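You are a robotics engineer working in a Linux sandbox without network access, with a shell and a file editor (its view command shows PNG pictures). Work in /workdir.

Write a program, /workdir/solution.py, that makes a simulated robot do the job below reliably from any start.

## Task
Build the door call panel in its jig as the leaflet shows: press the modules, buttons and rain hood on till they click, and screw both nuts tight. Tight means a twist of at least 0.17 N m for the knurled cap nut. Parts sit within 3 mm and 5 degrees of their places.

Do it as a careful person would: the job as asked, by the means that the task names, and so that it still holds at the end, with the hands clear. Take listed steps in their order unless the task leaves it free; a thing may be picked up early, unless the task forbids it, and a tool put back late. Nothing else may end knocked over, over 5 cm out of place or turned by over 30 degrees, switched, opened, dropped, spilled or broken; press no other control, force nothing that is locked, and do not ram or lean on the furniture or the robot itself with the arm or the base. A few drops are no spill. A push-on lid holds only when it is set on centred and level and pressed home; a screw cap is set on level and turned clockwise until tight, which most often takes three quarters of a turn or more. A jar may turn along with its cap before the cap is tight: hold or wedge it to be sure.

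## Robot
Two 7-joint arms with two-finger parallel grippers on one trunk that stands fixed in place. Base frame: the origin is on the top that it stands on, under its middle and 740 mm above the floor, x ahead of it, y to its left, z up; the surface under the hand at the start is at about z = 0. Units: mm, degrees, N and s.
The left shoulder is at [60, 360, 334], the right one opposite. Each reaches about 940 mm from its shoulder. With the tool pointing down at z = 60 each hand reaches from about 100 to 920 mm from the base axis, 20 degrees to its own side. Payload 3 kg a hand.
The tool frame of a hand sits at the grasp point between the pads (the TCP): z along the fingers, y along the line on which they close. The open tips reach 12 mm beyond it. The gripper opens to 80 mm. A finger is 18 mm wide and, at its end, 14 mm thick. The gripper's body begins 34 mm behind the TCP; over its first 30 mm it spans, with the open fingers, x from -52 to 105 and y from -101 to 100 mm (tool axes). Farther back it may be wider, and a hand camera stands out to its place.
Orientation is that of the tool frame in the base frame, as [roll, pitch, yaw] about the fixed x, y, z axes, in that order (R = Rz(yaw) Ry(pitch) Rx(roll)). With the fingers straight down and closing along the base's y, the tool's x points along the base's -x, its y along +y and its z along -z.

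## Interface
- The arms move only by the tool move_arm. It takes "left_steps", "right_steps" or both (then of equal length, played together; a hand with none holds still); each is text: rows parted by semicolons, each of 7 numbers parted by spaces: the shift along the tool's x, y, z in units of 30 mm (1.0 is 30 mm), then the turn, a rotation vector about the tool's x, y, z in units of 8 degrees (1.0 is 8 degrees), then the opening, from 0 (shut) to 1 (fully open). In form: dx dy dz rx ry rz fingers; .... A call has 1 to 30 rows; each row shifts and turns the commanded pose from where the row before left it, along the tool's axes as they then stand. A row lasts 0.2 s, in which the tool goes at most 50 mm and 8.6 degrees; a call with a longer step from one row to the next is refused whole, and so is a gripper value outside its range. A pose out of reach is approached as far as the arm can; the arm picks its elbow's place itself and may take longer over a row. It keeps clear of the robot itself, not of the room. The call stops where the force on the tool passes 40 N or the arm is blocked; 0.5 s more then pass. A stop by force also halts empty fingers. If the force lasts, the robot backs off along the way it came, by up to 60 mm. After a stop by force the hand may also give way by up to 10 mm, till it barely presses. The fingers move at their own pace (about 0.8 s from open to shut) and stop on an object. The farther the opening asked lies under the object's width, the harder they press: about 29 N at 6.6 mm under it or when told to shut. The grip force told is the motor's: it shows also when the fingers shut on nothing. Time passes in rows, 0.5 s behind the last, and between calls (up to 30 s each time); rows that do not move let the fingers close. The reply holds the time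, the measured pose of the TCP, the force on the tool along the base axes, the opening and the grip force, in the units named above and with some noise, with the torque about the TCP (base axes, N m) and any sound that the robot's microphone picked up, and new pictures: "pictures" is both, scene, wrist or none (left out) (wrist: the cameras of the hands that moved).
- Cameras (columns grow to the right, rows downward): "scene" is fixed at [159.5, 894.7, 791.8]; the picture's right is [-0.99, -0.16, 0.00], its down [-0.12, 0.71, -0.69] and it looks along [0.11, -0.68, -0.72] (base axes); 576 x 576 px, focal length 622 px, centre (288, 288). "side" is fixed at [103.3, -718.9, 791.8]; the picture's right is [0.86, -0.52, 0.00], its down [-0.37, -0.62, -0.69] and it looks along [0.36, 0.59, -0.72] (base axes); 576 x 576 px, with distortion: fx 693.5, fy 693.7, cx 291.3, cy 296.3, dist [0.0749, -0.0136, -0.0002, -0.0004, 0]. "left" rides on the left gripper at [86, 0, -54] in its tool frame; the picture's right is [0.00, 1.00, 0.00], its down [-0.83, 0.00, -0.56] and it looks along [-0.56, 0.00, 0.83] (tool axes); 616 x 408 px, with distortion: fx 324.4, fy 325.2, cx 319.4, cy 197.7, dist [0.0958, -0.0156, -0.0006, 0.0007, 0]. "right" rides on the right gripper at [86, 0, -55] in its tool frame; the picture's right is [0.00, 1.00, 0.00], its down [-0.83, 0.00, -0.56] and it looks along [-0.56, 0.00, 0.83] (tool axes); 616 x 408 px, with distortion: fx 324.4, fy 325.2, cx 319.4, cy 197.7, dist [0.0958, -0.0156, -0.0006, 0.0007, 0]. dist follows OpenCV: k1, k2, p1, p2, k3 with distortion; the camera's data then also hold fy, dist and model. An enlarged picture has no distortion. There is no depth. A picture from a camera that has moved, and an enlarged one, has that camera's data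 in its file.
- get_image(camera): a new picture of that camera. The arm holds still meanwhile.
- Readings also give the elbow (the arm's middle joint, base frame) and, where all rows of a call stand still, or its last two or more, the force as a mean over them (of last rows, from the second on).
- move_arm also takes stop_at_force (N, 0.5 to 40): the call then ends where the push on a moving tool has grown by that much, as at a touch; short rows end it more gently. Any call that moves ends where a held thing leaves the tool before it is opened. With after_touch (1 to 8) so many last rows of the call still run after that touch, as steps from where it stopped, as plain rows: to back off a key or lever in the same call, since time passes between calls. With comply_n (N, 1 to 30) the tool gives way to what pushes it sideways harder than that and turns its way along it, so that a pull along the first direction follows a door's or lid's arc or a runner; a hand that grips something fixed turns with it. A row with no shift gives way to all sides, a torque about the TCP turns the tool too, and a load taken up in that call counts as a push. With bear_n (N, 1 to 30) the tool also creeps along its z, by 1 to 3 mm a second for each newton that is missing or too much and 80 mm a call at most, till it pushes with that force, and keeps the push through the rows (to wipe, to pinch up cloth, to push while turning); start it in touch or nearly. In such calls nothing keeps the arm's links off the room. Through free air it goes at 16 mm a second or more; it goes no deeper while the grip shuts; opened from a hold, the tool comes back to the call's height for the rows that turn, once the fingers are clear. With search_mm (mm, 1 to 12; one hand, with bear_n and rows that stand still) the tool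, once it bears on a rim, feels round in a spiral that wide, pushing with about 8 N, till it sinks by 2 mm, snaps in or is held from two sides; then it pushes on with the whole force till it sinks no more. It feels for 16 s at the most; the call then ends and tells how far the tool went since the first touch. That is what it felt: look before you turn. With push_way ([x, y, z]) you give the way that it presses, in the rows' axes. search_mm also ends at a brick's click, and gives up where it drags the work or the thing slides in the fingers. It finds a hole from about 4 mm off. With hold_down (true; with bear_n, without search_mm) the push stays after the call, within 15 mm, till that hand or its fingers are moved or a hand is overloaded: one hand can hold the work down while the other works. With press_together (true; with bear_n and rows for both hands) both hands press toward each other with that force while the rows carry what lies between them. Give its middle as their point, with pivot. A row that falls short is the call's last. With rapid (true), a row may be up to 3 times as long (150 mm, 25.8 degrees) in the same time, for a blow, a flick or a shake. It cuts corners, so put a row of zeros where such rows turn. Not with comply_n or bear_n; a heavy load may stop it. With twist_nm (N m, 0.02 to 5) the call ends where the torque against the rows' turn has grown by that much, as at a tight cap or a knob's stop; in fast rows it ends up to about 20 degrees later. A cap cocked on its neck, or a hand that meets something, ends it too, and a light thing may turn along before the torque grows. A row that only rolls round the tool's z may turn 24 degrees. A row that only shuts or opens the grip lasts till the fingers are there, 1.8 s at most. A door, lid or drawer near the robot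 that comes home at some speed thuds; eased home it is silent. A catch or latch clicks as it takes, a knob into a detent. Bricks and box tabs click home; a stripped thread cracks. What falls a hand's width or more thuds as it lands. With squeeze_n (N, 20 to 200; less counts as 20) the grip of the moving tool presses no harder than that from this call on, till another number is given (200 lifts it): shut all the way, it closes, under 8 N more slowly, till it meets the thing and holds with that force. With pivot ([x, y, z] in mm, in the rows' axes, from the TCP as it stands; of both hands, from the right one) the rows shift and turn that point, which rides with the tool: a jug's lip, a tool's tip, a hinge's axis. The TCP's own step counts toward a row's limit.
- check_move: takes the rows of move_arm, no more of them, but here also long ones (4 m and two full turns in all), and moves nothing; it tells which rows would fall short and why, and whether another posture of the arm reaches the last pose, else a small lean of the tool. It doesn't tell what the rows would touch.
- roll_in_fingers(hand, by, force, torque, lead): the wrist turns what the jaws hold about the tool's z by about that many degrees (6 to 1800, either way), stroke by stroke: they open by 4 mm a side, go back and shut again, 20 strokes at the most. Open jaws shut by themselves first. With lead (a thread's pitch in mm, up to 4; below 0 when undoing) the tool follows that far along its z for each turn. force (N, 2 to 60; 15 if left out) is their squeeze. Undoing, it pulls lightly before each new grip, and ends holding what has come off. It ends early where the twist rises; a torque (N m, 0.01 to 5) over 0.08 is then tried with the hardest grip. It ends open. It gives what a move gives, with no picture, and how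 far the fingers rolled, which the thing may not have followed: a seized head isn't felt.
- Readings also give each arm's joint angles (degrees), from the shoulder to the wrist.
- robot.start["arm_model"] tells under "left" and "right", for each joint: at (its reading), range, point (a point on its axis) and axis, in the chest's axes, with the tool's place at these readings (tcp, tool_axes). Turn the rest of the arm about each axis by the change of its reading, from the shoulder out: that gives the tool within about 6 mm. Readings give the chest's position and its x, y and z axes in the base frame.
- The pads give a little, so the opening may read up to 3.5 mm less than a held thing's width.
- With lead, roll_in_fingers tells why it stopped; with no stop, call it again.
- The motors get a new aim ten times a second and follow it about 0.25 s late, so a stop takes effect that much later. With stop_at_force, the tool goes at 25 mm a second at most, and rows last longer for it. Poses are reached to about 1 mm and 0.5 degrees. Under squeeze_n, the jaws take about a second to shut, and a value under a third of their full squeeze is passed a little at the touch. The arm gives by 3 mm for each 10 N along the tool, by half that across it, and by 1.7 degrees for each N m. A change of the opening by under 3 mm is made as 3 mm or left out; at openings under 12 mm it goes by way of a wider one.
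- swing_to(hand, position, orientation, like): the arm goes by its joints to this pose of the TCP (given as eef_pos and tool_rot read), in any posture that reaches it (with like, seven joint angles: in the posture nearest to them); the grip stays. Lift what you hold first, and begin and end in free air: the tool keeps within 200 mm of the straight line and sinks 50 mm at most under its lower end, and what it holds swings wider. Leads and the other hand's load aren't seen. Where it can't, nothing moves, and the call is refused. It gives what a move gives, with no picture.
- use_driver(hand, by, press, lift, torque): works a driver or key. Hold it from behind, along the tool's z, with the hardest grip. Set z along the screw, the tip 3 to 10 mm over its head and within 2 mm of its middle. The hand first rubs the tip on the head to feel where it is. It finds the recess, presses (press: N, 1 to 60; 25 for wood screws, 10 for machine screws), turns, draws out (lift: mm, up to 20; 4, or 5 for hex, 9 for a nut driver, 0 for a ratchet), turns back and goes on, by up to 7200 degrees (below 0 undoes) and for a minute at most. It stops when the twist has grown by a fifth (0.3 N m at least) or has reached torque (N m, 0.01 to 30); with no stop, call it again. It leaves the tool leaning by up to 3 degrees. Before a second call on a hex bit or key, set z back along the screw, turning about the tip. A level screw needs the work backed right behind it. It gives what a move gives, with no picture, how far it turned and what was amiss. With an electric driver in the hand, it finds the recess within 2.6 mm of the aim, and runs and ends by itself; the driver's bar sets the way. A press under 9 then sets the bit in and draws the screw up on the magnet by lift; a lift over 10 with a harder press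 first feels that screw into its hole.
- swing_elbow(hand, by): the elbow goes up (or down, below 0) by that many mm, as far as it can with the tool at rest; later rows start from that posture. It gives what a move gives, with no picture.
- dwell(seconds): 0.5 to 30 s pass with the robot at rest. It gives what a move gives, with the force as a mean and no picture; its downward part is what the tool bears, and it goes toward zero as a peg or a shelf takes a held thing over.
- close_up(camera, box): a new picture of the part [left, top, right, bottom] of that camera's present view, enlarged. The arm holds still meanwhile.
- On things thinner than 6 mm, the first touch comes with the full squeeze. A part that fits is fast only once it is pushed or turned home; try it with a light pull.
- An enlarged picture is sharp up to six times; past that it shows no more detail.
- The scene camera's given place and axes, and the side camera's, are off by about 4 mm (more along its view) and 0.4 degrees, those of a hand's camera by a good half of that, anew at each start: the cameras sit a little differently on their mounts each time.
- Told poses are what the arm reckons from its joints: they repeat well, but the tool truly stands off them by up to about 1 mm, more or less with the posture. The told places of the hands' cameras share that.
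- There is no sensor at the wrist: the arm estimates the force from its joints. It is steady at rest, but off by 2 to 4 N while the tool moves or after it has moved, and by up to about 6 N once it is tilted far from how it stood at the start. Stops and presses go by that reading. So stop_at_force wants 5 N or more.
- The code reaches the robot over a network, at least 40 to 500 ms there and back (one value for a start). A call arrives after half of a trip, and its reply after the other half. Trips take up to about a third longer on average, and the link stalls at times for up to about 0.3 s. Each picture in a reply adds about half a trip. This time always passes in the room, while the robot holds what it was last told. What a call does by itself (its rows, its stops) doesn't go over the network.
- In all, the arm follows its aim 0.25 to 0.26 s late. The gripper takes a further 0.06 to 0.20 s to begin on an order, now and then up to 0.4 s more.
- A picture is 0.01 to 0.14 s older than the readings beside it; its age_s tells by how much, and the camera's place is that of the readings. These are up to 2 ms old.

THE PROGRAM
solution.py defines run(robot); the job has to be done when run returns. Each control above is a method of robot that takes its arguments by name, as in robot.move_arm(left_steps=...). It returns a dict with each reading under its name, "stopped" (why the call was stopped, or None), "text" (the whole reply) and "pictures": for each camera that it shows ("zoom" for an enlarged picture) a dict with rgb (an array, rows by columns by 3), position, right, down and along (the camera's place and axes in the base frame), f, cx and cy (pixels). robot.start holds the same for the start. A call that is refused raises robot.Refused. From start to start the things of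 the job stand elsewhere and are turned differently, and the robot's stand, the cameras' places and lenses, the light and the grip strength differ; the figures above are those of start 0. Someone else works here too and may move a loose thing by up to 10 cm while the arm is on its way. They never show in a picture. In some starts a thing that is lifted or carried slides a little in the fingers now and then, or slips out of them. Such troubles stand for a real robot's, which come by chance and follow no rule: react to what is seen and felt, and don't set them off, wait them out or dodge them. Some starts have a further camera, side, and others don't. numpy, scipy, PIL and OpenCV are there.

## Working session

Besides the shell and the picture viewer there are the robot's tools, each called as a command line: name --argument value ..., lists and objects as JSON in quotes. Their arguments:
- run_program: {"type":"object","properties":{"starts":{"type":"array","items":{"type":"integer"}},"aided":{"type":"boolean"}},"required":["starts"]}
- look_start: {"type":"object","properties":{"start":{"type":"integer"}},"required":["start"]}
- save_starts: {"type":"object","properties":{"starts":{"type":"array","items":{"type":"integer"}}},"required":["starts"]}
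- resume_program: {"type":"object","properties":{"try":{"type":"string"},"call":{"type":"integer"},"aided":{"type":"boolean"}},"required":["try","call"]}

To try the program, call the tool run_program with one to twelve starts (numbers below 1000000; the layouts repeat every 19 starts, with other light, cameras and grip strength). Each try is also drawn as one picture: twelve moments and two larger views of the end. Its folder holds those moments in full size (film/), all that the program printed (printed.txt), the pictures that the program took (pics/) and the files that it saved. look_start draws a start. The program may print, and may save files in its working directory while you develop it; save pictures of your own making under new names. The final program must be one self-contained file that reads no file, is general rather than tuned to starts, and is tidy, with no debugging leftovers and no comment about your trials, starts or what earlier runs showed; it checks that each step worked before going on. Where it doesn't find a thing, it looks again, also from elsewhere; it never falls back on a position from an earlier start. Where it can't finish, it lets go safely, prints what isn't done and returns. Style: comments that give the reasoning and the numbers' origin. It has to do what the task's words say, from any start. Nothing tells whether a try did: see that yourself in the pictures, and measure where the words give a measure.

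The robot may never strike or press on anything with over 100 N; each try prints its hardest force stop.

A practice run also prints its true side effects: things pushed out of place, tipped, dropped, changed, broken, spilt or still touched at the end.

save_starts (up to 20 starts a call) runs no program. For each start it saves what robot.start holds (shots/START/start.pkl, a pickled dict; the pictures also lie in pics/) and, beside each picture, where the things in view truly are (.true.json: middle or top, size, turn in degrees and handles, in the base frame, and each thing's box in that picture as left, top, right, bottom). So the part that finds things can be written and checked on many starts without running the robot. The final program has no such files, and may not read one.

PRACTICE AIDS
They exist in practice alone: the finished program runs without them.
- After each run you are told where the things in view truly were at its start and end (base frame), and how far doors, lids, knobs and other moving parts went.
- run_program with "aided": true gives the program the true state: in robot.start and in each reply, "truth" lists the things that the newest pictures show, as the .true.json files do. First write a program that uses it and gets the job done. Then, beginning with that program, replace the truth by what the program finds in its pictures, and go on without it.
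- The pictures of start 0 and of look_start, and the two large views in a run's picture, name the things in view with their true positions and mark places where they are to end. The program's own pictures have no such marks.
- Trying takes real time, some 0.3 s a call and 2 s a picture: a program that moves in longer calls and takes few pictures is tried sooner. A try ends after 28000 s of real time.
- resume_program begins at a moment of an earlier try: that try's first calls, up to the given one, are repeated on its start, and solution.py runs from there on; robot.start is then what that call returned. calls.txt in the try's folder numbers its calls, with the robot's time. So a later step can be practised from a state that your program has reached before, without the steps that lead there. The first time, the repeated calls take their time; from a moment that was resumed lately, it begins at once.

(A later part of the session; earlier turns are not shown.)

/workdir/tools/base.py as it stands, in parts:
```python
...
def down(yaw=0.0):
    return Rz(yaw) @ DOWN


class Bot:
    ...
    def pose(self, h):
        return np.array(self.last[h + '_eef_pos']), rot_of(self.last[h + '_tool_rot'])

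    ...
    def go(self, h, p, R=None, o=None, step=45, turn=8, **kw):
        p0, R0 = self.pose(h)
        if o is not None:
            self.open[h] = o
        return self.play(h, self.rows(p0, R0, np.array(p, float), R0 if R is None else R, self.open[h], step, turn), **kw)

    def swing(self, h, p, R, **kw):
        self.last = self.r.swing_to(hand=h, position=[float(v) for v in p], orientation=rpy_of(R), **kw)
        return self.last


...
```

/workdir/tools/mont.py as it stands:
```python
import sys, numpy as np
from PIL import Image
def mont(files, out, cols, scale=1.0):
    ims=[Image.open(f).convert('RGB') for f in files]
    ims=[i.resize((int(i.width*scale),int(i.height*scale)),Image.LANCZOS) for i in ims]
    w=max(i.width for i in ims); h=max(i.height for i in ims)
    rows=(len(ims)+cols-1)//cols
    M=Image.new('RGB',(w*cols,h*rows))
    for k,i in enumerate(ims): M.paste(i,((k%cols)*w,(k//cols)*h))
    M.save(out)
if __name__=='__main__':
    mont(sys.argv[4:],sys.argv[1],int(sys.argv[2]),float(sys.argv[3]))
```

```bash
cd /workdir; R=$(ls -d runs/* | tail -1); head -c 4500 $R/printed.txt; python3 tools/mont.py view/a.png 3 1 $(ls $R/pics/*zoom.png) $(ls $R/pics/*scene.png | tail -1)
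```

```text
park 4.9 [329.3, 601.2, 449.6] [-179.6, 0.1, -150.0] [-7.7, -40.8, -25.4, 134.8, -15.9, 83.2, 4.4] [0.9, 0.6, -0.8] None
survey 6.7 [370.4, -249.9, 426.7] [-179.8, -34.0, 180.0] [16.2, -19.3, -1.9, 123.4, 7.8, 108.9, 14.9] [1.2, 0.7, -2.8] None
1.04 times; it has an f, cx and cy of its own (411, 616, 3) 338.2
survey 9.7 [370.5, 149.8, 426.4] [-179.8, -34.0, 179.7] [41.1, 21.4, 10.6, 76.8, 22.8, 103.4, 53.1] [1.9, 0.3, -3.0] None
1.04 times; it has an f, cx and cy of its own (411, 616, 3) 338.2
1.06 times; it has an f, cx and cy of its own (411, 616, 3) 344.7
mast 15.0 [344.9, -60.3, 394.8] [180.0, 21.0, -10.0] [127.9, -63.4, -63.1, 125.1, -32.0, 93.6, -87.6] [1.5, -0.3, -0.2] None
mast 19.3 [213.2, -254.0, 338.4] [180.0, 26.0, -49.8] [32.6, -72.4, -18.9, 169.0, 7.3, 88.3, -103.1] [0.1, 0.9, -1.2] None
swing 24.0 [254.8, 269.9, 100.0] [179.8, 0.1, -90.2] [55.2, 38.4, 19.3, 101.4, -17.2, 43.0, -6.6] [-0.2, -0.4, -0.6] None
zero 25.1 [254.7, 270.1, 100.0] [179.8, 0.1, -90.1] [55.3, 38.4, 19.3, 101.4, -17.2, 43.0, -6.6] [-0.1, -0.3, -1.2] None
zero 26.2 [254.7, 270.1, 100.1] [179.8, 0.1, -90.1] [55.3, 38.4, 19.3, 101.4, -17.2, 43.0, -6.6] [0.0, -0.3, -1.2] None
0.3mm 27.2 [254.7, 270.2, 100.1] [179.8, 0.1, -90.1] [55.3, 38.4, 19.3, 101.4, -17.2, 43.0, -6.6] [0.0, -0.3, -1.1] None
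0.3mm 28.3 [254.7, 268.9, 100.0] [179.8, 0.1, -90.1] [55.2, 38.3, 19.3, 101.6, -17.2, 42.9, -6.6] [0.1, 0.4, -0.8] None
0.3mm 29.3 [254.8, 269.1, 100.2] [179.8, 0.1, -90.1] [55.2, 38.3, 19.3, 101.6, -17.2, 42.9, -6.6] [0.1, 0.4, -0.8] None
0.3mm 30.4 [254.8, 269.1, 100.2] [179.8, 0.1, -90.1] [55.2, 38.3, 19.3, 101.6, -17.2, 42.9, -6.6] [0.2, 0.4, -0.8] None
-0.3mm 31.4 [254.8, 269.1, 100.1] [179.8, 0.1, -90.1] [55.2, 38.3, 19.3, 101.6, -17.2, 42.9, -6.6] [0.0, 0.4, -0.8] None
-0.3mm 32.5 [254.8, 269.1, 100.2] [179.8, 0.1, -90.1] [55.2, 38.3, 19.3, 101.6, -17.2, 42.9, -6.6] [0.1, 0.5, -0.8] None
-0.3mm 33.5 [254.8, 269.1, 100.1] [179.8, 0.1, -90.1] [55.2, 38.3, 19.3, 101.6, -17.2, 42.9, -6.6] [0.0, 0.4, -0.9] None
-0.3mm 34.6 [254.8, 270.2, 100.0] [179.8, 0.1, -90.1] [55.3, 38.4, 19.3, 101.3, -17.2, 43.0, -6.6] [0.0, -0.5, -0.5] None
0.16deg 35.6 [254.8, 270.2, 99.9] [179.8, 0.1, -90.1] [55.3, 38.4, 19.3, 101.4, -17.2, 43.0, -6.6] [0.0, -0.5, -0.4] None
0.16deg 36.7 [254.8, 270.2, 99.9] [179.8, 0.1, -90.1] [55.3, 38.4, 19.3, 101.4, -17.2, 43.0, -6.6] [-0.1, -0.5, -0.4] None
0.16deg 37.8 [254.8, 270.2, 99.8] [179.8, 0.1, -90.6] [55.3, 38.4, 19.2, 101.4, -17.1, 43.0, -6.2] [0.1, -0.7, -0.3] None
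go 38.9 [254.9, 302.4, 91.1] [-179.9, -0.1, -90.2] [57.9, 44.1, 18.5, 92.4, -17.9, 46.5, -5.9] [-0.2, -1.0, -0.1] None
go 40.0 [255.0, 301.9, 91.1] [-180.0, -0.1, -90.3] [57.8, 44.0, 18.5, 92.6, -17.8, 46.3, -5.9] [0.1, -0.3, 0.3] None
go 41.0 [255.0, 301.9, 91.0] [-180.0, -0.1, -90.3] [57.8, 44.0, 18.5, 92.6, -17.8, 46.3, -5.9] [0.1, -0.2, 0.4] None
go 42.7 [255.2, 199.5, 199.3] [-180.0, 0.1, -90.4] [47.7, 18.3, 24.0, 117.0, -10.1, 46.6, -12.0] [0.7, -0.1, -0.3] None
[100, 0, 100] right hand would fall short: row 3 (row 3: the arm would meet the robot's body; short by 14.0 mm and 0.0 degrees; no clear posture reaches the last pose from here; it does with the tool turned by [-11.0, 11.0, 0.0] degrees about the base axes)
[40, 0, 60] right hand would fall short: row 4 (row 4: the arm would meet the robot's body; short by 63.0 mm and 0.0 degrees; no clear posture reaches the last pose from here)
[0, 0, 250] right hand would fall short: row 4 (row 4: the arm would meet the robot's body; short by 65.0 mm and 0.0 degrees; no clear posture reaches the last pose from here)
[38, -77, 15] right hand would fall short: row 3, 4 (row 3: the arm would meet the robot's body; short by 39.0 mm and 0.0 degrees; another posture of the arm reaches the last pose)
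near 51.9 [229.7, 544.5, 89.6] [179.8, 0.2, 161.0] [-7.8, 12.3, -47.9, 153.3, -152.6, -20.3, 80.1] [0.8, 0.7, 0.7] None
down 53.5 [216.1, 528.1, 40.7] [179.9, -0.3, 161.0] [-34.5, 16.2, -25.9, 158.5, -135.8, -9.6, 57.7] [1.6, 1.7, 1.5] None
down 55.1 [216.0, 528.4, 40.2] [-179.6, -0.1, 161.0] [-35.6, 16.6, -25.2, 158.2, -135.6, -10.0, 57.1] [-0.4, 1.1, 2.2] None
up 56.5 [215.6, 528.2, 100.0] [179.9, 0.2, 161.2] [4.2, 8.3, -58.5, 156.6, -158.7, -20.2, 87.1] [-0.6, 0.7, 0.6] None
out 59.4 [348.8, 449.4, 147.2] [179.8, 0.4, 160.7] [40.9, 12.8, -64.9, 143.2, -157.9, -32.7, 118.5] [-0.7, 1.5, -0.9] None
out 61.2 [374.2, 383.2, 152.2] [179.2, 0.9, 129.4] [41.1, 10.1, -50.2, 140.6, -164.9, -32.6, 108.2] [1.4, 2.3, 1.6] None
```

View /workdir/view/a.png

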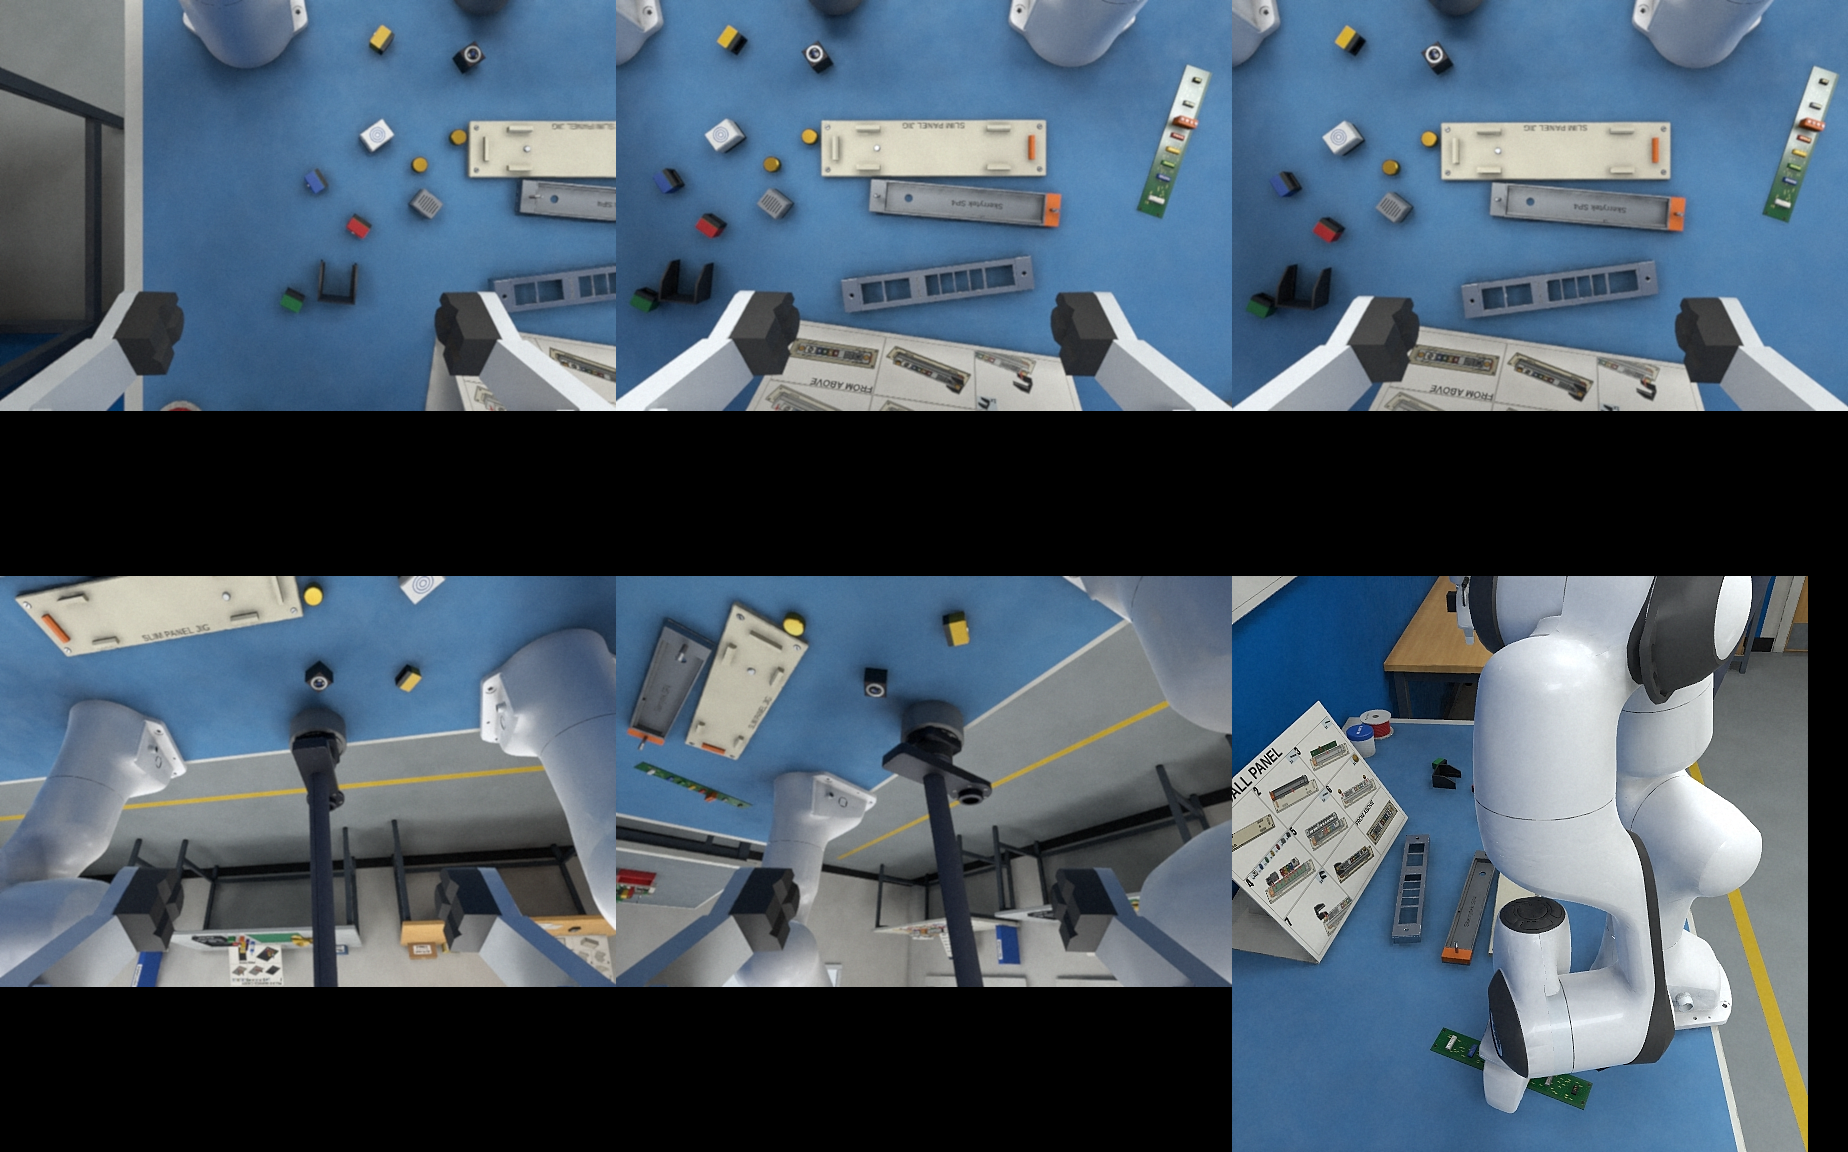

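```bash
cd /workdir; cat > tools/e6.py <<'E'

def run(robot):
    import re
    b = Bot(robot)
    def st(h, tag):
        L = b.last
        print(tag, L['time'], L[h + '_eef_pos'], L[h + '_tool_rot'], L[h + '_joint angles'], L['stopped'])
    for h in ('left', 'right'):
        p, R = b.pose(h)
        b.go(h, [p[0] - 80, p[1], 430])
    b.swing('left', [330, 600, 450], down(30)); st('left', 'park')
    b.swing('right', [255, 270, 100], down(90))
    b.go('right', [255, 380, 70], down(90)); print(b.last['text'][:300], b.last['text'][-300:])
    def chk(tgt, R1):
        p, R = b.pose('right')
        rows = b.rows(p, R, np.array(tgt, float), R1, 1, n=1)
        t = robot.check_move(right_steps='; '.join(' '.join('%.4f' % v for v in r) for r in rows))['text']
        m = re.search(r'row 1: (.*?); short by ([\d.]+) mm and ([\d.]+) degrees; (\w+)', t)
        return 'ok' if not m else '%s/%s/%s' % (m.group(1).split()[-1], m.group(2), m.group(4)[:2])
    for park, like in (([60, 760, 400], [-90, -20, 0, 130, 0, 70, 0]), ([350, 640, 400], [-45, -20, 0, 130, 0, 70, 0])):
        b.swing('right', [350, 100, 200], down(0))
        b.swing('left', park, down(-like[0]), like=like); st('left', 'park')
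        for yaw in (-90, 0, 45, 90, 135, 180):
            b.swing('right', [300, 150, 120], down(yaw))
            print(yaw, b.last['right_joint angles'][-1], [chk([x, y, 45], down(yaw)) for x, y in ((255, 310), (255, 348), (255, 380), (205, 260), (205, 298), (205, 330))])
E
cat tools/base.py tools/e6.py > solution.py
```

```text
(no output)
```

run_program --starts '[13]' --aided true

```text
start 13: the program ran to its end; ended at 65 s after 93 calls; force stops 0; side effects: none; picture: runs/008_start13/film.png
truly, at the start (base frame, mm): panel backplate middle [309.0, 254.0, 21.0], turned -90.0 degrees; long bus board middle [252.0, 504.0, 9.0], turned -172.0 degrees; panel fascia middle [393.0, 213.0, 10.0], turned -87.0 degrees; camera module middle [271.0, -162.0, 13.0], turned -72.0 degrees; speaker module middle [286.0, -98.0, 13.0], turned -179.0 degrees; red flat button middle [322.0, -229.0, 9.0], turned -152.0 degrees; yellow flat button middle [489.0, -200.0, 9.0], turned 63.0 degrees; green flat button middle [242.0, -36.0, 9.0], turned 94.0 degrees; blue flat button middle [307.0, 14.0, 9.0], turned -26.0 degrees; reader module middle [439.0, -278.0, 13.0], turned 25.0 degrees; knurled cap nut middle [218.0, -174.0, 7.0], turned -149.0 degrees; knurled cap nut middle [524.0, -66.0, 7.0], turned -148.0 degrees; rain hood middle [369.0, -143.0, 17.0], turned -88.0 degrees; leaflet middle [605.0, 205.0, 133.0], turned -91.0 degrees; sealed screw tub middle [646.0, -300.0, 32.0], turned -86.0 degrees; wire reel middle [636.0, -410.0, 24.0], turned -83.0 degrees
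truly, at the end (base frame, mm): panel backplate middle [309.0, 254.0, 21.0], turned -90.0 degrees; long bus board middle [252.0, 504.0, 9.0], turned -172.0 degrees; panel fascia middle [393.0, 213.0, 10.0], turned -87.0 degrees; camera module middle [271.0, -162.0, 13.0], turned -72.0 degrees; speaker module middle [286.0, -98.0, 13.0], turned -179.0 degrees; red flat button middle [322.0, -229.0, 9.0], turned -152.0 degrees; yellow flat button middle [489.0, -200.0, 9.0], turned 63.0 degrees; green flat button middle [242.0, -36.0, 9.0], turned 94.0 degrees; blue flat button middle [307.0, 14.0, 9.0], turned -26.0 degrees; reader module middle [439.0, -278.0, 13.0], turned 25.0 degrees; knurled cap nut middle [218.0, -174.0, 7.0], turned -149.0 degrees; knurled cap nut middle [524.0, -66.0, 7.0], turned -148.0 degrees; rain hood middle [369.0, -143.0, 17.0], turned -88.0 degrees; leaflet middle [605.0, 205.0, 133.0], turned -91.0 degrees
park 5.2 [330.6, 599.8, 449.7] [179.8, 0.0, -150.3] [-7.4, -40.7, -25.2, 134.7, -16.4, 83.4, 4.7] None
time: 8.7
left_eef_pos: [330.8, 599.4, 449.8]
left_tool_rot: [179.9, 0.0, -150.3]
left_contact_force: [1.4, -0.9, 0.5]
left_moment: [0.05, 0.09, -0.05]
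left_opening: 80.1
left_grip_force: 0.0
left_joint angles: [-7.4, -40.7, -25.2, 134.7, -16.3, 83.5, 4.7]
left_elbow: [-93.0, 376.1, 621.9]
right_eef ight hand out of reach, approached as far as the arm can: row 2 (row 2: the arm would meet the other arm; short by 38.0 mm and 0.0 degrees)
right joints allow a turn about the tool's z of: [0.0, -140.0]
chest position: [0.0, 0.1, 334.1]
chest axes: [[1.0, 0.0, 0.0], [0.0, 1.0, 0.0], [0.0, 0.0, 1.0]]
park 14.8 [59.6, 759.8, 399.7] [179.9, 0.0, -90.0] [-91.1, -28.5, 0.9, 137.1, 0.3, 71.4, -0.4] None
-90 -181.5 ['body/9.0/no', 'body/33.0/no', 'body/46.0/no', 'body/15.0/no', 'body/46.0/no', 'body/72.0/no']
0 56.3 ['body/17.0/no', 'arm/61.0/no', 'body/74.0/no', 'body/11.0/no', 'body/48.0/no', 'body/74.0/no']
45 23.2 ['ok', 'ok', 'ok', 'body/36.0/no', 'body/60.0/no', 'body/79.0/no']
90 -8.2 ['body/4.0/no', 'body/27.0/no', 'body/48.0/no', 'body/13.0/no', 'body/45.0/no', 'body/70.0/no']
135 -41.4 ['ok', 'ok', 'ok', 'ok', 'arm/21.0/no', 'arm/50.0/no']
180 -83.0 ['ok', 'ok', 'ok', 'ok', 'arm/22.0/no', 'arm/50.0/no']
park 42.6 [350.6, 639.8, 400.1] [-180.0, -0.1, -134.9] [-44.2, -27.8, 0.2, 136.5, 0.1, 71.5, 1.0] None
-90 -167.6 ['body/7.0/no', 'body/28.0/no', 'body/40.0/no', 'body/15.0/no', 'body/46.0/no', 'body/72.0/no']
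0 77.8 ['body/17.0/no', 'body/45.0/no', 'arm/74.0/no', 'body/11.0/no', 'body/48.0/no', 'body/75.0/no']
45 42.9 ['ok', 'ok', 'ok', 'body/36.0/no', 'body/60.0/no', 'body/79.0/no']
90 1.9 ['ok', 'body/27.0/no', 'body/46.0/no', 'body/11.0/no', 'body/45.0/no', 'body/69.0/no']
135 -41.5 ['ok', 'ok', 'ok', 'ok', 'arm/19.0/no', 'arm/20.0/no']
180 -82.4 ['ok', 'ok', 'ok', 'ok', 'arm/18.0/no', 'arm/23.0/no']
```

```bash
cd /workdir && ls -la . src tools runs && cat src/10_geometry.py src/20_shapes.py
```

```text
.:
total 44
drwxr-xr-x  9 agent agent 4096 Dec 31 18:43 .
drwxr-xr-x 22 root  root  4096 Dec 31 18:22 ..
drwxr-xr-x  2 agent agent 4096 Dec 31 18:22 pics
drwxr-xr-x  9 agent agent 4096 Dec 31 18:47 runs
drwxr-xr-x 21 agent agent 4096 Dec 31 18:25 shots
-rw-r--r--  1 agent agent 4634 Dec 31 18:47 solution.py
drwxr-xr-x  2 agent agent 4096 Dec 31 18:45 src
drwxr-xr-x  3 agent agent 4096 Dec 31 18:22 start0
drwxr-xr-x  2 agent agent 4096 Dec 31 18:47 tools
drwxr-xr-x  2 agent agent 4096 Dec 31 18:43 view

runs:
total 36
drwxr-xr-x 9 agent agent 4096 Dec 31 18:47 .
drwxr-xr-x 9 agent agent 4096 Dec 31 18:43 ..
drwxr-xr-x 4 agent agent 4096 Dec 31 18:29 002_start4
drwxr-xr-x 4 agent agent 4096 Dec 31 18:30 003_start4
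drwxr-xr-x 4 agent agent 4096 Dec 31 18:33 004_start4
drwxr-xr-x 4 agent agent 4096 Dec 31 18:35 005_start4
drwxr-xr-x 4 agent agent 4096 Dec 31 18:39 006_start4
drwxr-xr-x 4 agent agent 4096 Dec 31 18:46 007_start1
drwxr-xr-x 4 agent agent 4096 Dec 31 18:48 008_start13

src:
total 36
drwxr-xr-x 2 agent agent 4096 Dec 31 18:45 .
drwxr-xr-x 9 agent agent 4096 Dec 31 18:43 ..
-rw-r--r-- 1 agent agent 1676 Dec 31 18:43 10_geometry.py
-rw-r--r-- 1 agent agent 9358 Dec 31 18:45 20_shapes.py
-rw-r--r-- 1 agent agent 6255 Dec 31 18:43 30_fit.py
-rw-r--r-- 1 agent agent 2852 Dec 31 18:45 50_chain.py

tools:
total 72
drwxr-xr-x 2 agent agent 4096 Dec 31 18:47 .
drwxr-xr-x 9 agent agent 4096 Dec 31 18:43 ..
-rw-r--r-- 1 agent agent  707 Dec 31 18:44 b1.py
-rw-r--r-- 1 agent agent  793 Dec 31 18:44 b2.py
-rw-r--r-- 1 agent agent 3191 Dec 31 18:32 base.py
-rw-r--r-- 1 agent agent 3879 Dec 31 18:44 bundle.py
-rw-r--r-- 1 agent agent 1141 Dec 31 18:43 dev.py
-rw-r--r-- 1 agent agent  785 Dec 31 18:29 e1.py
-rw-r--r-- 1 agent agent  918 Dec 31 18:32 e2.py
-rw-r--r-- 1 agent agent 1199 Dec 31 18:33 e3.py
-rw-r--r-- 1 agent agent 1458 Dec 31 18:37 e4.py
-rw-r--r-- 1 agent agent 2633 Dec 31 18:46 e5.py
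-rw-r--r-- 1 agent agent 1443 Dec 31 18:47 e6.py
-rw-r--r-- 1 agent agent  619 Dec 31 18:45 k1.py
-rw-r--r-- 1 agent agent 1239 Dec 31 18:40 kin0.py
-rw-r--r-- 1 agent agent  458 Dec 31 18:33 ld.py
-rw-r--r-- 1 agent agent  540 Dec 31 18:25 mont.py
-rw-r--r-- 1 agent agent 2343 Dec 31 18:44 sweep.py
import itertools
import math

import cv2
import numpy as np
from scipy import ndimage
from scipy.spatial import ConvexHull
from scipy.spatial.transform import Rotation


# ---------------------------------------------------------------------------------------------
# Poses: 4 x 4 matrices, in mm and degrees
# ---------------------------------------------------------------------------------------------

def shift(x=0.0, y=0.0, z=0.0):
    T = np.eye(4)
    T[:3, 3] = x, y, z
    return T


def turn(x=0.0, y=0.0, z=0.0):
    """The turn by a rotation vector."""
    T = np.eye(4)
    T[:3, :3] = Rotation.from_rotvec([x, y, z], degrees=True).as_matrix()
    return T


def inverse(T):
    U = np.eye(4)
    U[:3, :3] = T[:3, :3].T
    U[:3, 3] = -T[:3, :3].T @ T[:3, 3]
    return U


def apply(T, points):
    return np.asarray(points, float) @ T[:3, :3].T + T[:3, 3]


def rotvec(T):
    return Rotation.from_matrix(T[:3, :3]).as_rotvec(degrees=True)


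def nudge(T, step, centre=None):
    """T shifted by step[:3] and turned by step[3:] about a centre, both along the base axes."""
    centre = T[:3, 3] if centre is None else centre
    return shift(*(centre + step[:3])) @ turn(*step[3:]) @ shift(*-centre) @ T


def difference(A, B):
    """The nudge that takes pose A to pose B."""
    return np.r_[B[:3, 3] - A[:3, 3], rotvec(B @ inverse(A))]


def apart(A, B):
    """Distance and angle between two poses."""
    step = difference(A, B)
    return norm(step[:3]), norm(step[3:])


def norm(v):
    return float(np.linalg.norm(v))


def heading(v):
    return math.degrees(math.atan2(v[1], v[0]))


def on_table(x, y, yaw):
    return shift(x, y, 0) @ turn(z=yaw)


# ---------------------------------------------------------------------------------------------
# Shapes of the things, measured in calibrated close-ups from several sides. x runs along the
# panel from its orange end, z = 0 is each thing's underside.
# ---------------------------------------------------------------------------------------------

def rectangle(x0, x1, y0, y1, z):
    return [(x0, y0, z), (x1, y0, z), (x1, y1, z), (x0, y1, z)]


def circle(x, y, r, z, n=20):
    return [(x + r * math.cos(a), y + r * math.sin(a), z) for a in np.arange(n) * 2 * math.pi / n]


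class Shape:
    """Coloured convex solids, and the lines that show on them as edges in a picture."""

    def __init__(self):
        self.solids, self.lines = [], []

    def solid(self, colour, corners):
        self.solids.append((colour, np.array(corners, float)))

    def line(self, *points):
        self.lines += [np.array(pair, float) for pair in zip(points, points[1:])]

    def loop(self, points):
        self.line(*points, points[0])

    def box(self, colour, x0, x1, y0, y1, z0, z1, chamfer=0.0, edges='top sides'):
        """A box with its top edges chamfered; `edges` names those that show well."""
        (x0, x1), (y0, y1), c = sorted((x0, x1)), sorted((y0, y1)), chamfer
        foot, rim = rectangle(x0, x1, y0, y1, z0), rectangle(x0, x1, y0, y1, z1 - c)
        top = rectangle(x0 + c, x1 - c, y0 + c, y1 - c, z1)
        self.solid(colour, foot + rim + top)
        if 'top' in edges:
            self.loop(rim)
            if c:
                self.loop(top)
        if 'foot' in edges:
            self.loop(foot)
        if 'sides' in edges:
            for pair in zip(foot, rim):
                self.line(*pair)

    def peg(self, colour, x, y, r, z0, z1):
        self.solid(colour, circle(x, y, r, z0, 12) + circle(x, y, r, z1, 12))

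    def finish(self, spacing):
        """Sample the lines and the faces, and keep each solid as its planes for ray casting."""
        points, tangents, owners = [], [], []
        for i, (a, b) in enumerate(self.lines):
            n = max(1, round(norm(b - a) / spacing))
            points += list(a + np.outer((np.arange(n) + 0.5) / n, b - a))
            tangents += [(b - a) / norm(b - a)] * n
            owners += [i] * n
        self.points, self.tangents, self.owners = map(np.array, (points, tangents, owners))
        self.planes = [np.unique(ConvexHull(c).equations.round(6), axis=0) for _, c in self.solids]
        self.corners = np.vstack([c for _, c in self.solids])
        self.low, self.high = self.corners.min(0), self.corners.max(0)
        self.middle = (self.low + self.high) / 2
        return self

    def hides(self, eye, points):
        """Which points a solid covers, seen from the eye (both in the shape's own frame)."""
        hidden = np.zeros(len(points), bool)
        for planes in self.planes:
            # The solids are shrunk a little, so that none hides its own edges.
            height = planes[:, :3] @ eye + planes[:, 3] + 0.08
            rate = (points - eye) @ planes[:, :3].T
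            t = -height / np.where(np.abs(rate) < 1e-9, 1e-9, rate)
            enter = np.where(rate < -1e-9, t, 0).max(1)
            hidden |= enter < np.where(rate >= -1e-9, t, 1).min(1).clip(max=1)
        return hidden


# Per module: its place along the panel, its length, its colour, and the length of its header.
MODULES = {
    'camera': (-98.5, 30, 'black', 12),
    'speaker': (-60.5, 36, 'grey', 16),
    'red': (-8.5, 18, 'red', 20),
    'yellow': (13.5, 18, 'yellow', 20),
    'green': (35.5, 18, 'green', 20),
    'blue': (57.5, 18, 'blue', 20),
    'reader': (92.5, 40, 'white', 22),
}
STUD_X = 129.5
BLOCK_X = -29.5


def jig_shape():
    s = Shape()
    s.box('cream', -170.5, 170.5, -42.3, 42.3, 0, 8, 1.2, edges='')
    for a in (-1, 1):
        s.line((-168, 42.3 * a, 6.8), (168, 42.3 * a, 6.8))
        s.line((170.5 * a, -40, 6.8), (170.5 * a, 40, 6.8))
        profile = [(0, 8), (0, 14), (3, 17), (8, 17), (8, 8)]     # a stop, with its lead-in
        ends = [[((142.8 + d) * a, y, z) for d, z in profile] for y in (-18, 18)]
        s.solid('cream' if a > 0 else 'orange', ends[0] + ends[1])
        s.loop([ends[0][2], ends[0][3], ends[1][3], ends[1][2]])
        if a < 0:
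            s.loop(rectangle(-142.8, -150.8, -18, 18, 8))
            s.line(ends[0][1], ends[1][1])
        for b in (-1, 1):
            ends = [[(x * a, (24.8 + d) * b, z) for d, z in profile] for x in (80, 115.2)]
            s.solid('cream', ends[0] + ends[1])
            s.line(ends[0][2], ends[0][3], ends[1][3], ends[1][2])
            s.line(ends[0][1], ends[1][1])
            s.loop(circle(160.5 * a, 32.3 * b, 4.4, 9, 8))
    s.loop(circle(84.5, 0, 3.8, 12, 12))
    return s.finish(2.0)


def backplate_shape():
    s = Shape()
    s.box('metal', -142, 142, -24, 24, 0, 3, edges='')
    for a in (-1, 1):
        s.box('metal' if a > 0 else 'orange', 121 * a, 142 * a, -24, 24, 3, 15, edges='top')
        profile = [(0, 3), (0, 13.8), (1.2, 15), (3, 15), (3, 3)]     # a wall, with its lead-in
        s.solid('metal', [(x, (21 + d) * a, z) for d, z in profile for x in (-121, 121)])
        s.solid('metal', [((118 + d) * a, y, z) for d, z in profile for y in (-21, 21)])
        s.box('metal', -118, 118, 17 * a, 21 * a, 3, 9, edges='')
        for y, z in ((24, 15), (17, 9), (17, 3)):
            s.line((-118, y * a, z), (118, y * a, z))
        s.peg('metal', STUD_X * a, 0, 3, 15, 42)
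        s.loop(circle(STUD_X * a, 0, 2, 43, 8))
    s.loop(rectangle(-119.2, 119.2, -22.2, 22.2, 15))
    s.loop(rectangle(-118, 118, -21, 21, 13.8))
    s.loop(circle(84.5, 0, 6, 3))
    s.line((BLOCK_X - 3, 21, 14), (BLOCK_X - 3, 17.7, 14), (BLOCK_X + 3, 17.7, 14),
           (BLOCK_X + 3, 21, 14))
    return s.finish(2.0)


def board_shape():
    s = Shape()
    s.box('green', -117.5, 117.5, -20.5, 20.5, 0, 1.6, edges='')
    for z in (0, 1.6):
        s.line((BLOCK_X + 4, 17, z), (BLOCK_X + 4, 20.5, z), (117.5, 20.5, z), (117.5, -20.5, z),
               (-117.5, -20.5, z), (-117.5, 20.5, z), (BLOCK_X - 4, 20.5, z), (BLOCK_X - 4, 17, z))
    s.box('orange', BLOCK_X - 6, BLOCK_X + 6, -14, 14, 1.6, 16.6, edges='top foot sides')
    for x, _, colour, length in MODULES.values():
        s.box(colour, x - 3.5, x + 3.5, -length / 2, length / 2, 1.6, 7.1, 1.5, 'top foot')
    return s.finish(2.0)


def fascia_shape():
    s = Shape()
    bars = [-118]
    for x, length, _, _ in MODULES.values():
        window = [x - length / 2 - 0.75, x + length / 2 + 0.75]
        s.loop(rectangle(*window, -15.75, 15.75, 19.5))
        bars += window
    for x0, x1 in zip(bars[::2], bars[1::2] + [118]):
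        s.box('metal', x0, x1, -15.75, 15.75, 17, 19.5, edges='')
    for a in (-1, 1):
        s.box('metal', -142, 142, 21.5 * a, 24 * a, 0, 17, edges='')
        s.box('metal', -118, 118, 15.75 * a, 24 * a, 17, 19.5, edges='')
        s.box('metal', 118 * a, 142 * a, -24, 24, 0, 19.5, edges='top')
        s.line((-118, 24 * a, 19.5), (118, 24 * a, 19.5))
        s.line((-142, 24 * a, 17), (142, 24 * a, 17))
        s.loop(circle(STUD_X * a, 0, 3.4, 19.5, 16))
    return s.finish(2.0)


def module_shape(name):
    _, length, colour, _ = MODULES[name]
    s, a = Shape(), length / 2
    s.box('black', -a, a, -15, 15, 0, 6, edges='top foot sides')
    s.box('green', -a, a, -15, 15, 6, 7.6, edges='top')
    s.box(colour, -a, a, -15, 15, 7.6, 25, 1.5)
    if name == 'camera':
        for r in (9, 11.5):
            s.loop(circle(0, 0, r, 25.5, 24))
    elif name == 'speaker':
        for i in range(-3, 4):
            half = 10.5 - abs(i)
            s.loop(rectangle(4.2 * i - 0.9, 4.2 * i + 0.9, -half, half, 25))
    elif name == 'reader':
        for r in (3, 4, 6.5, 7.5, 10.2, 11.2):
            s.loop(circle(0, 0, r, 25, 24))
    else:
        s.loop(circle(0, 0, 6.2, 25.3))
        for b in (-1, 1):
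            s.loop(rectangle(-5.5, 5.5, 9.5 * b, 11.3 * b, 25))
        s.loop(rectangle(-4.8, 4.8, -11.3, 11.3, 0))
    return s.finish(1.2)


def nut_shape():
    s = Shape()
    s.solid('brass', circle(0, 0, 11.5, 0) + circle(0, 0, 11.5, 11.5) + circle(0, 0, 10, 13))
    for r, z in ((11.6, 0), (11.6, 11.5), (10, 13)):
        s.loop(circle(0, 0, r, z, 30))
    return s.finish(1.2)


def hood_shape():
    s = Shape()
    s.box('black', -27.5, -24.5, -27.5, 27.5, 0, 33, edges='')
    for z in (0, 33):
        s.line((-24.5, -24.5, z), (-24.5, 24.5, z))
        s.line((-27.5, -27.5, z), (-27.5, 27.5, z))
    for a in (-1, 1):
        profile = [(-27.5, 0), (27.5, 0), (27.5, 18), (2.5, 33), (-27.5, 33)]
        s.solid('black', [(x, y * a, z) for x, z in profile for y in (24.5, 27.5)])
        s.loop([(x, 27.5 * a, z) for x, z in profile])
        s.line(*[(max(x, -24.5), 24.5 * a, z) for x, z in profile])
        s.box('black', -24.5, 25.5, 20.5 * a, 24.5 * a, 9, 12, edges='')
        for z in (9, 12):
            s.line((-24.5, 20.5 * a, z), (25.5, 20.5 * a, z), (25.5, 24.5 * a, z))
        for z in (0, 18):
            s.line((27.5, 24.5 * a, z), (27.5, 27.5 * a, z))
    return s.finish(1.5)


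SHAPES = {'jig': jig_shape(), 'backplate': backplate_shape(), 'board': board_shape(),
          'fascia': fascia_shape(), 'nut': nut_shape(), 'hood': hood_shape(),
          **{name: module_shape(name) for name in MODULES}}
```

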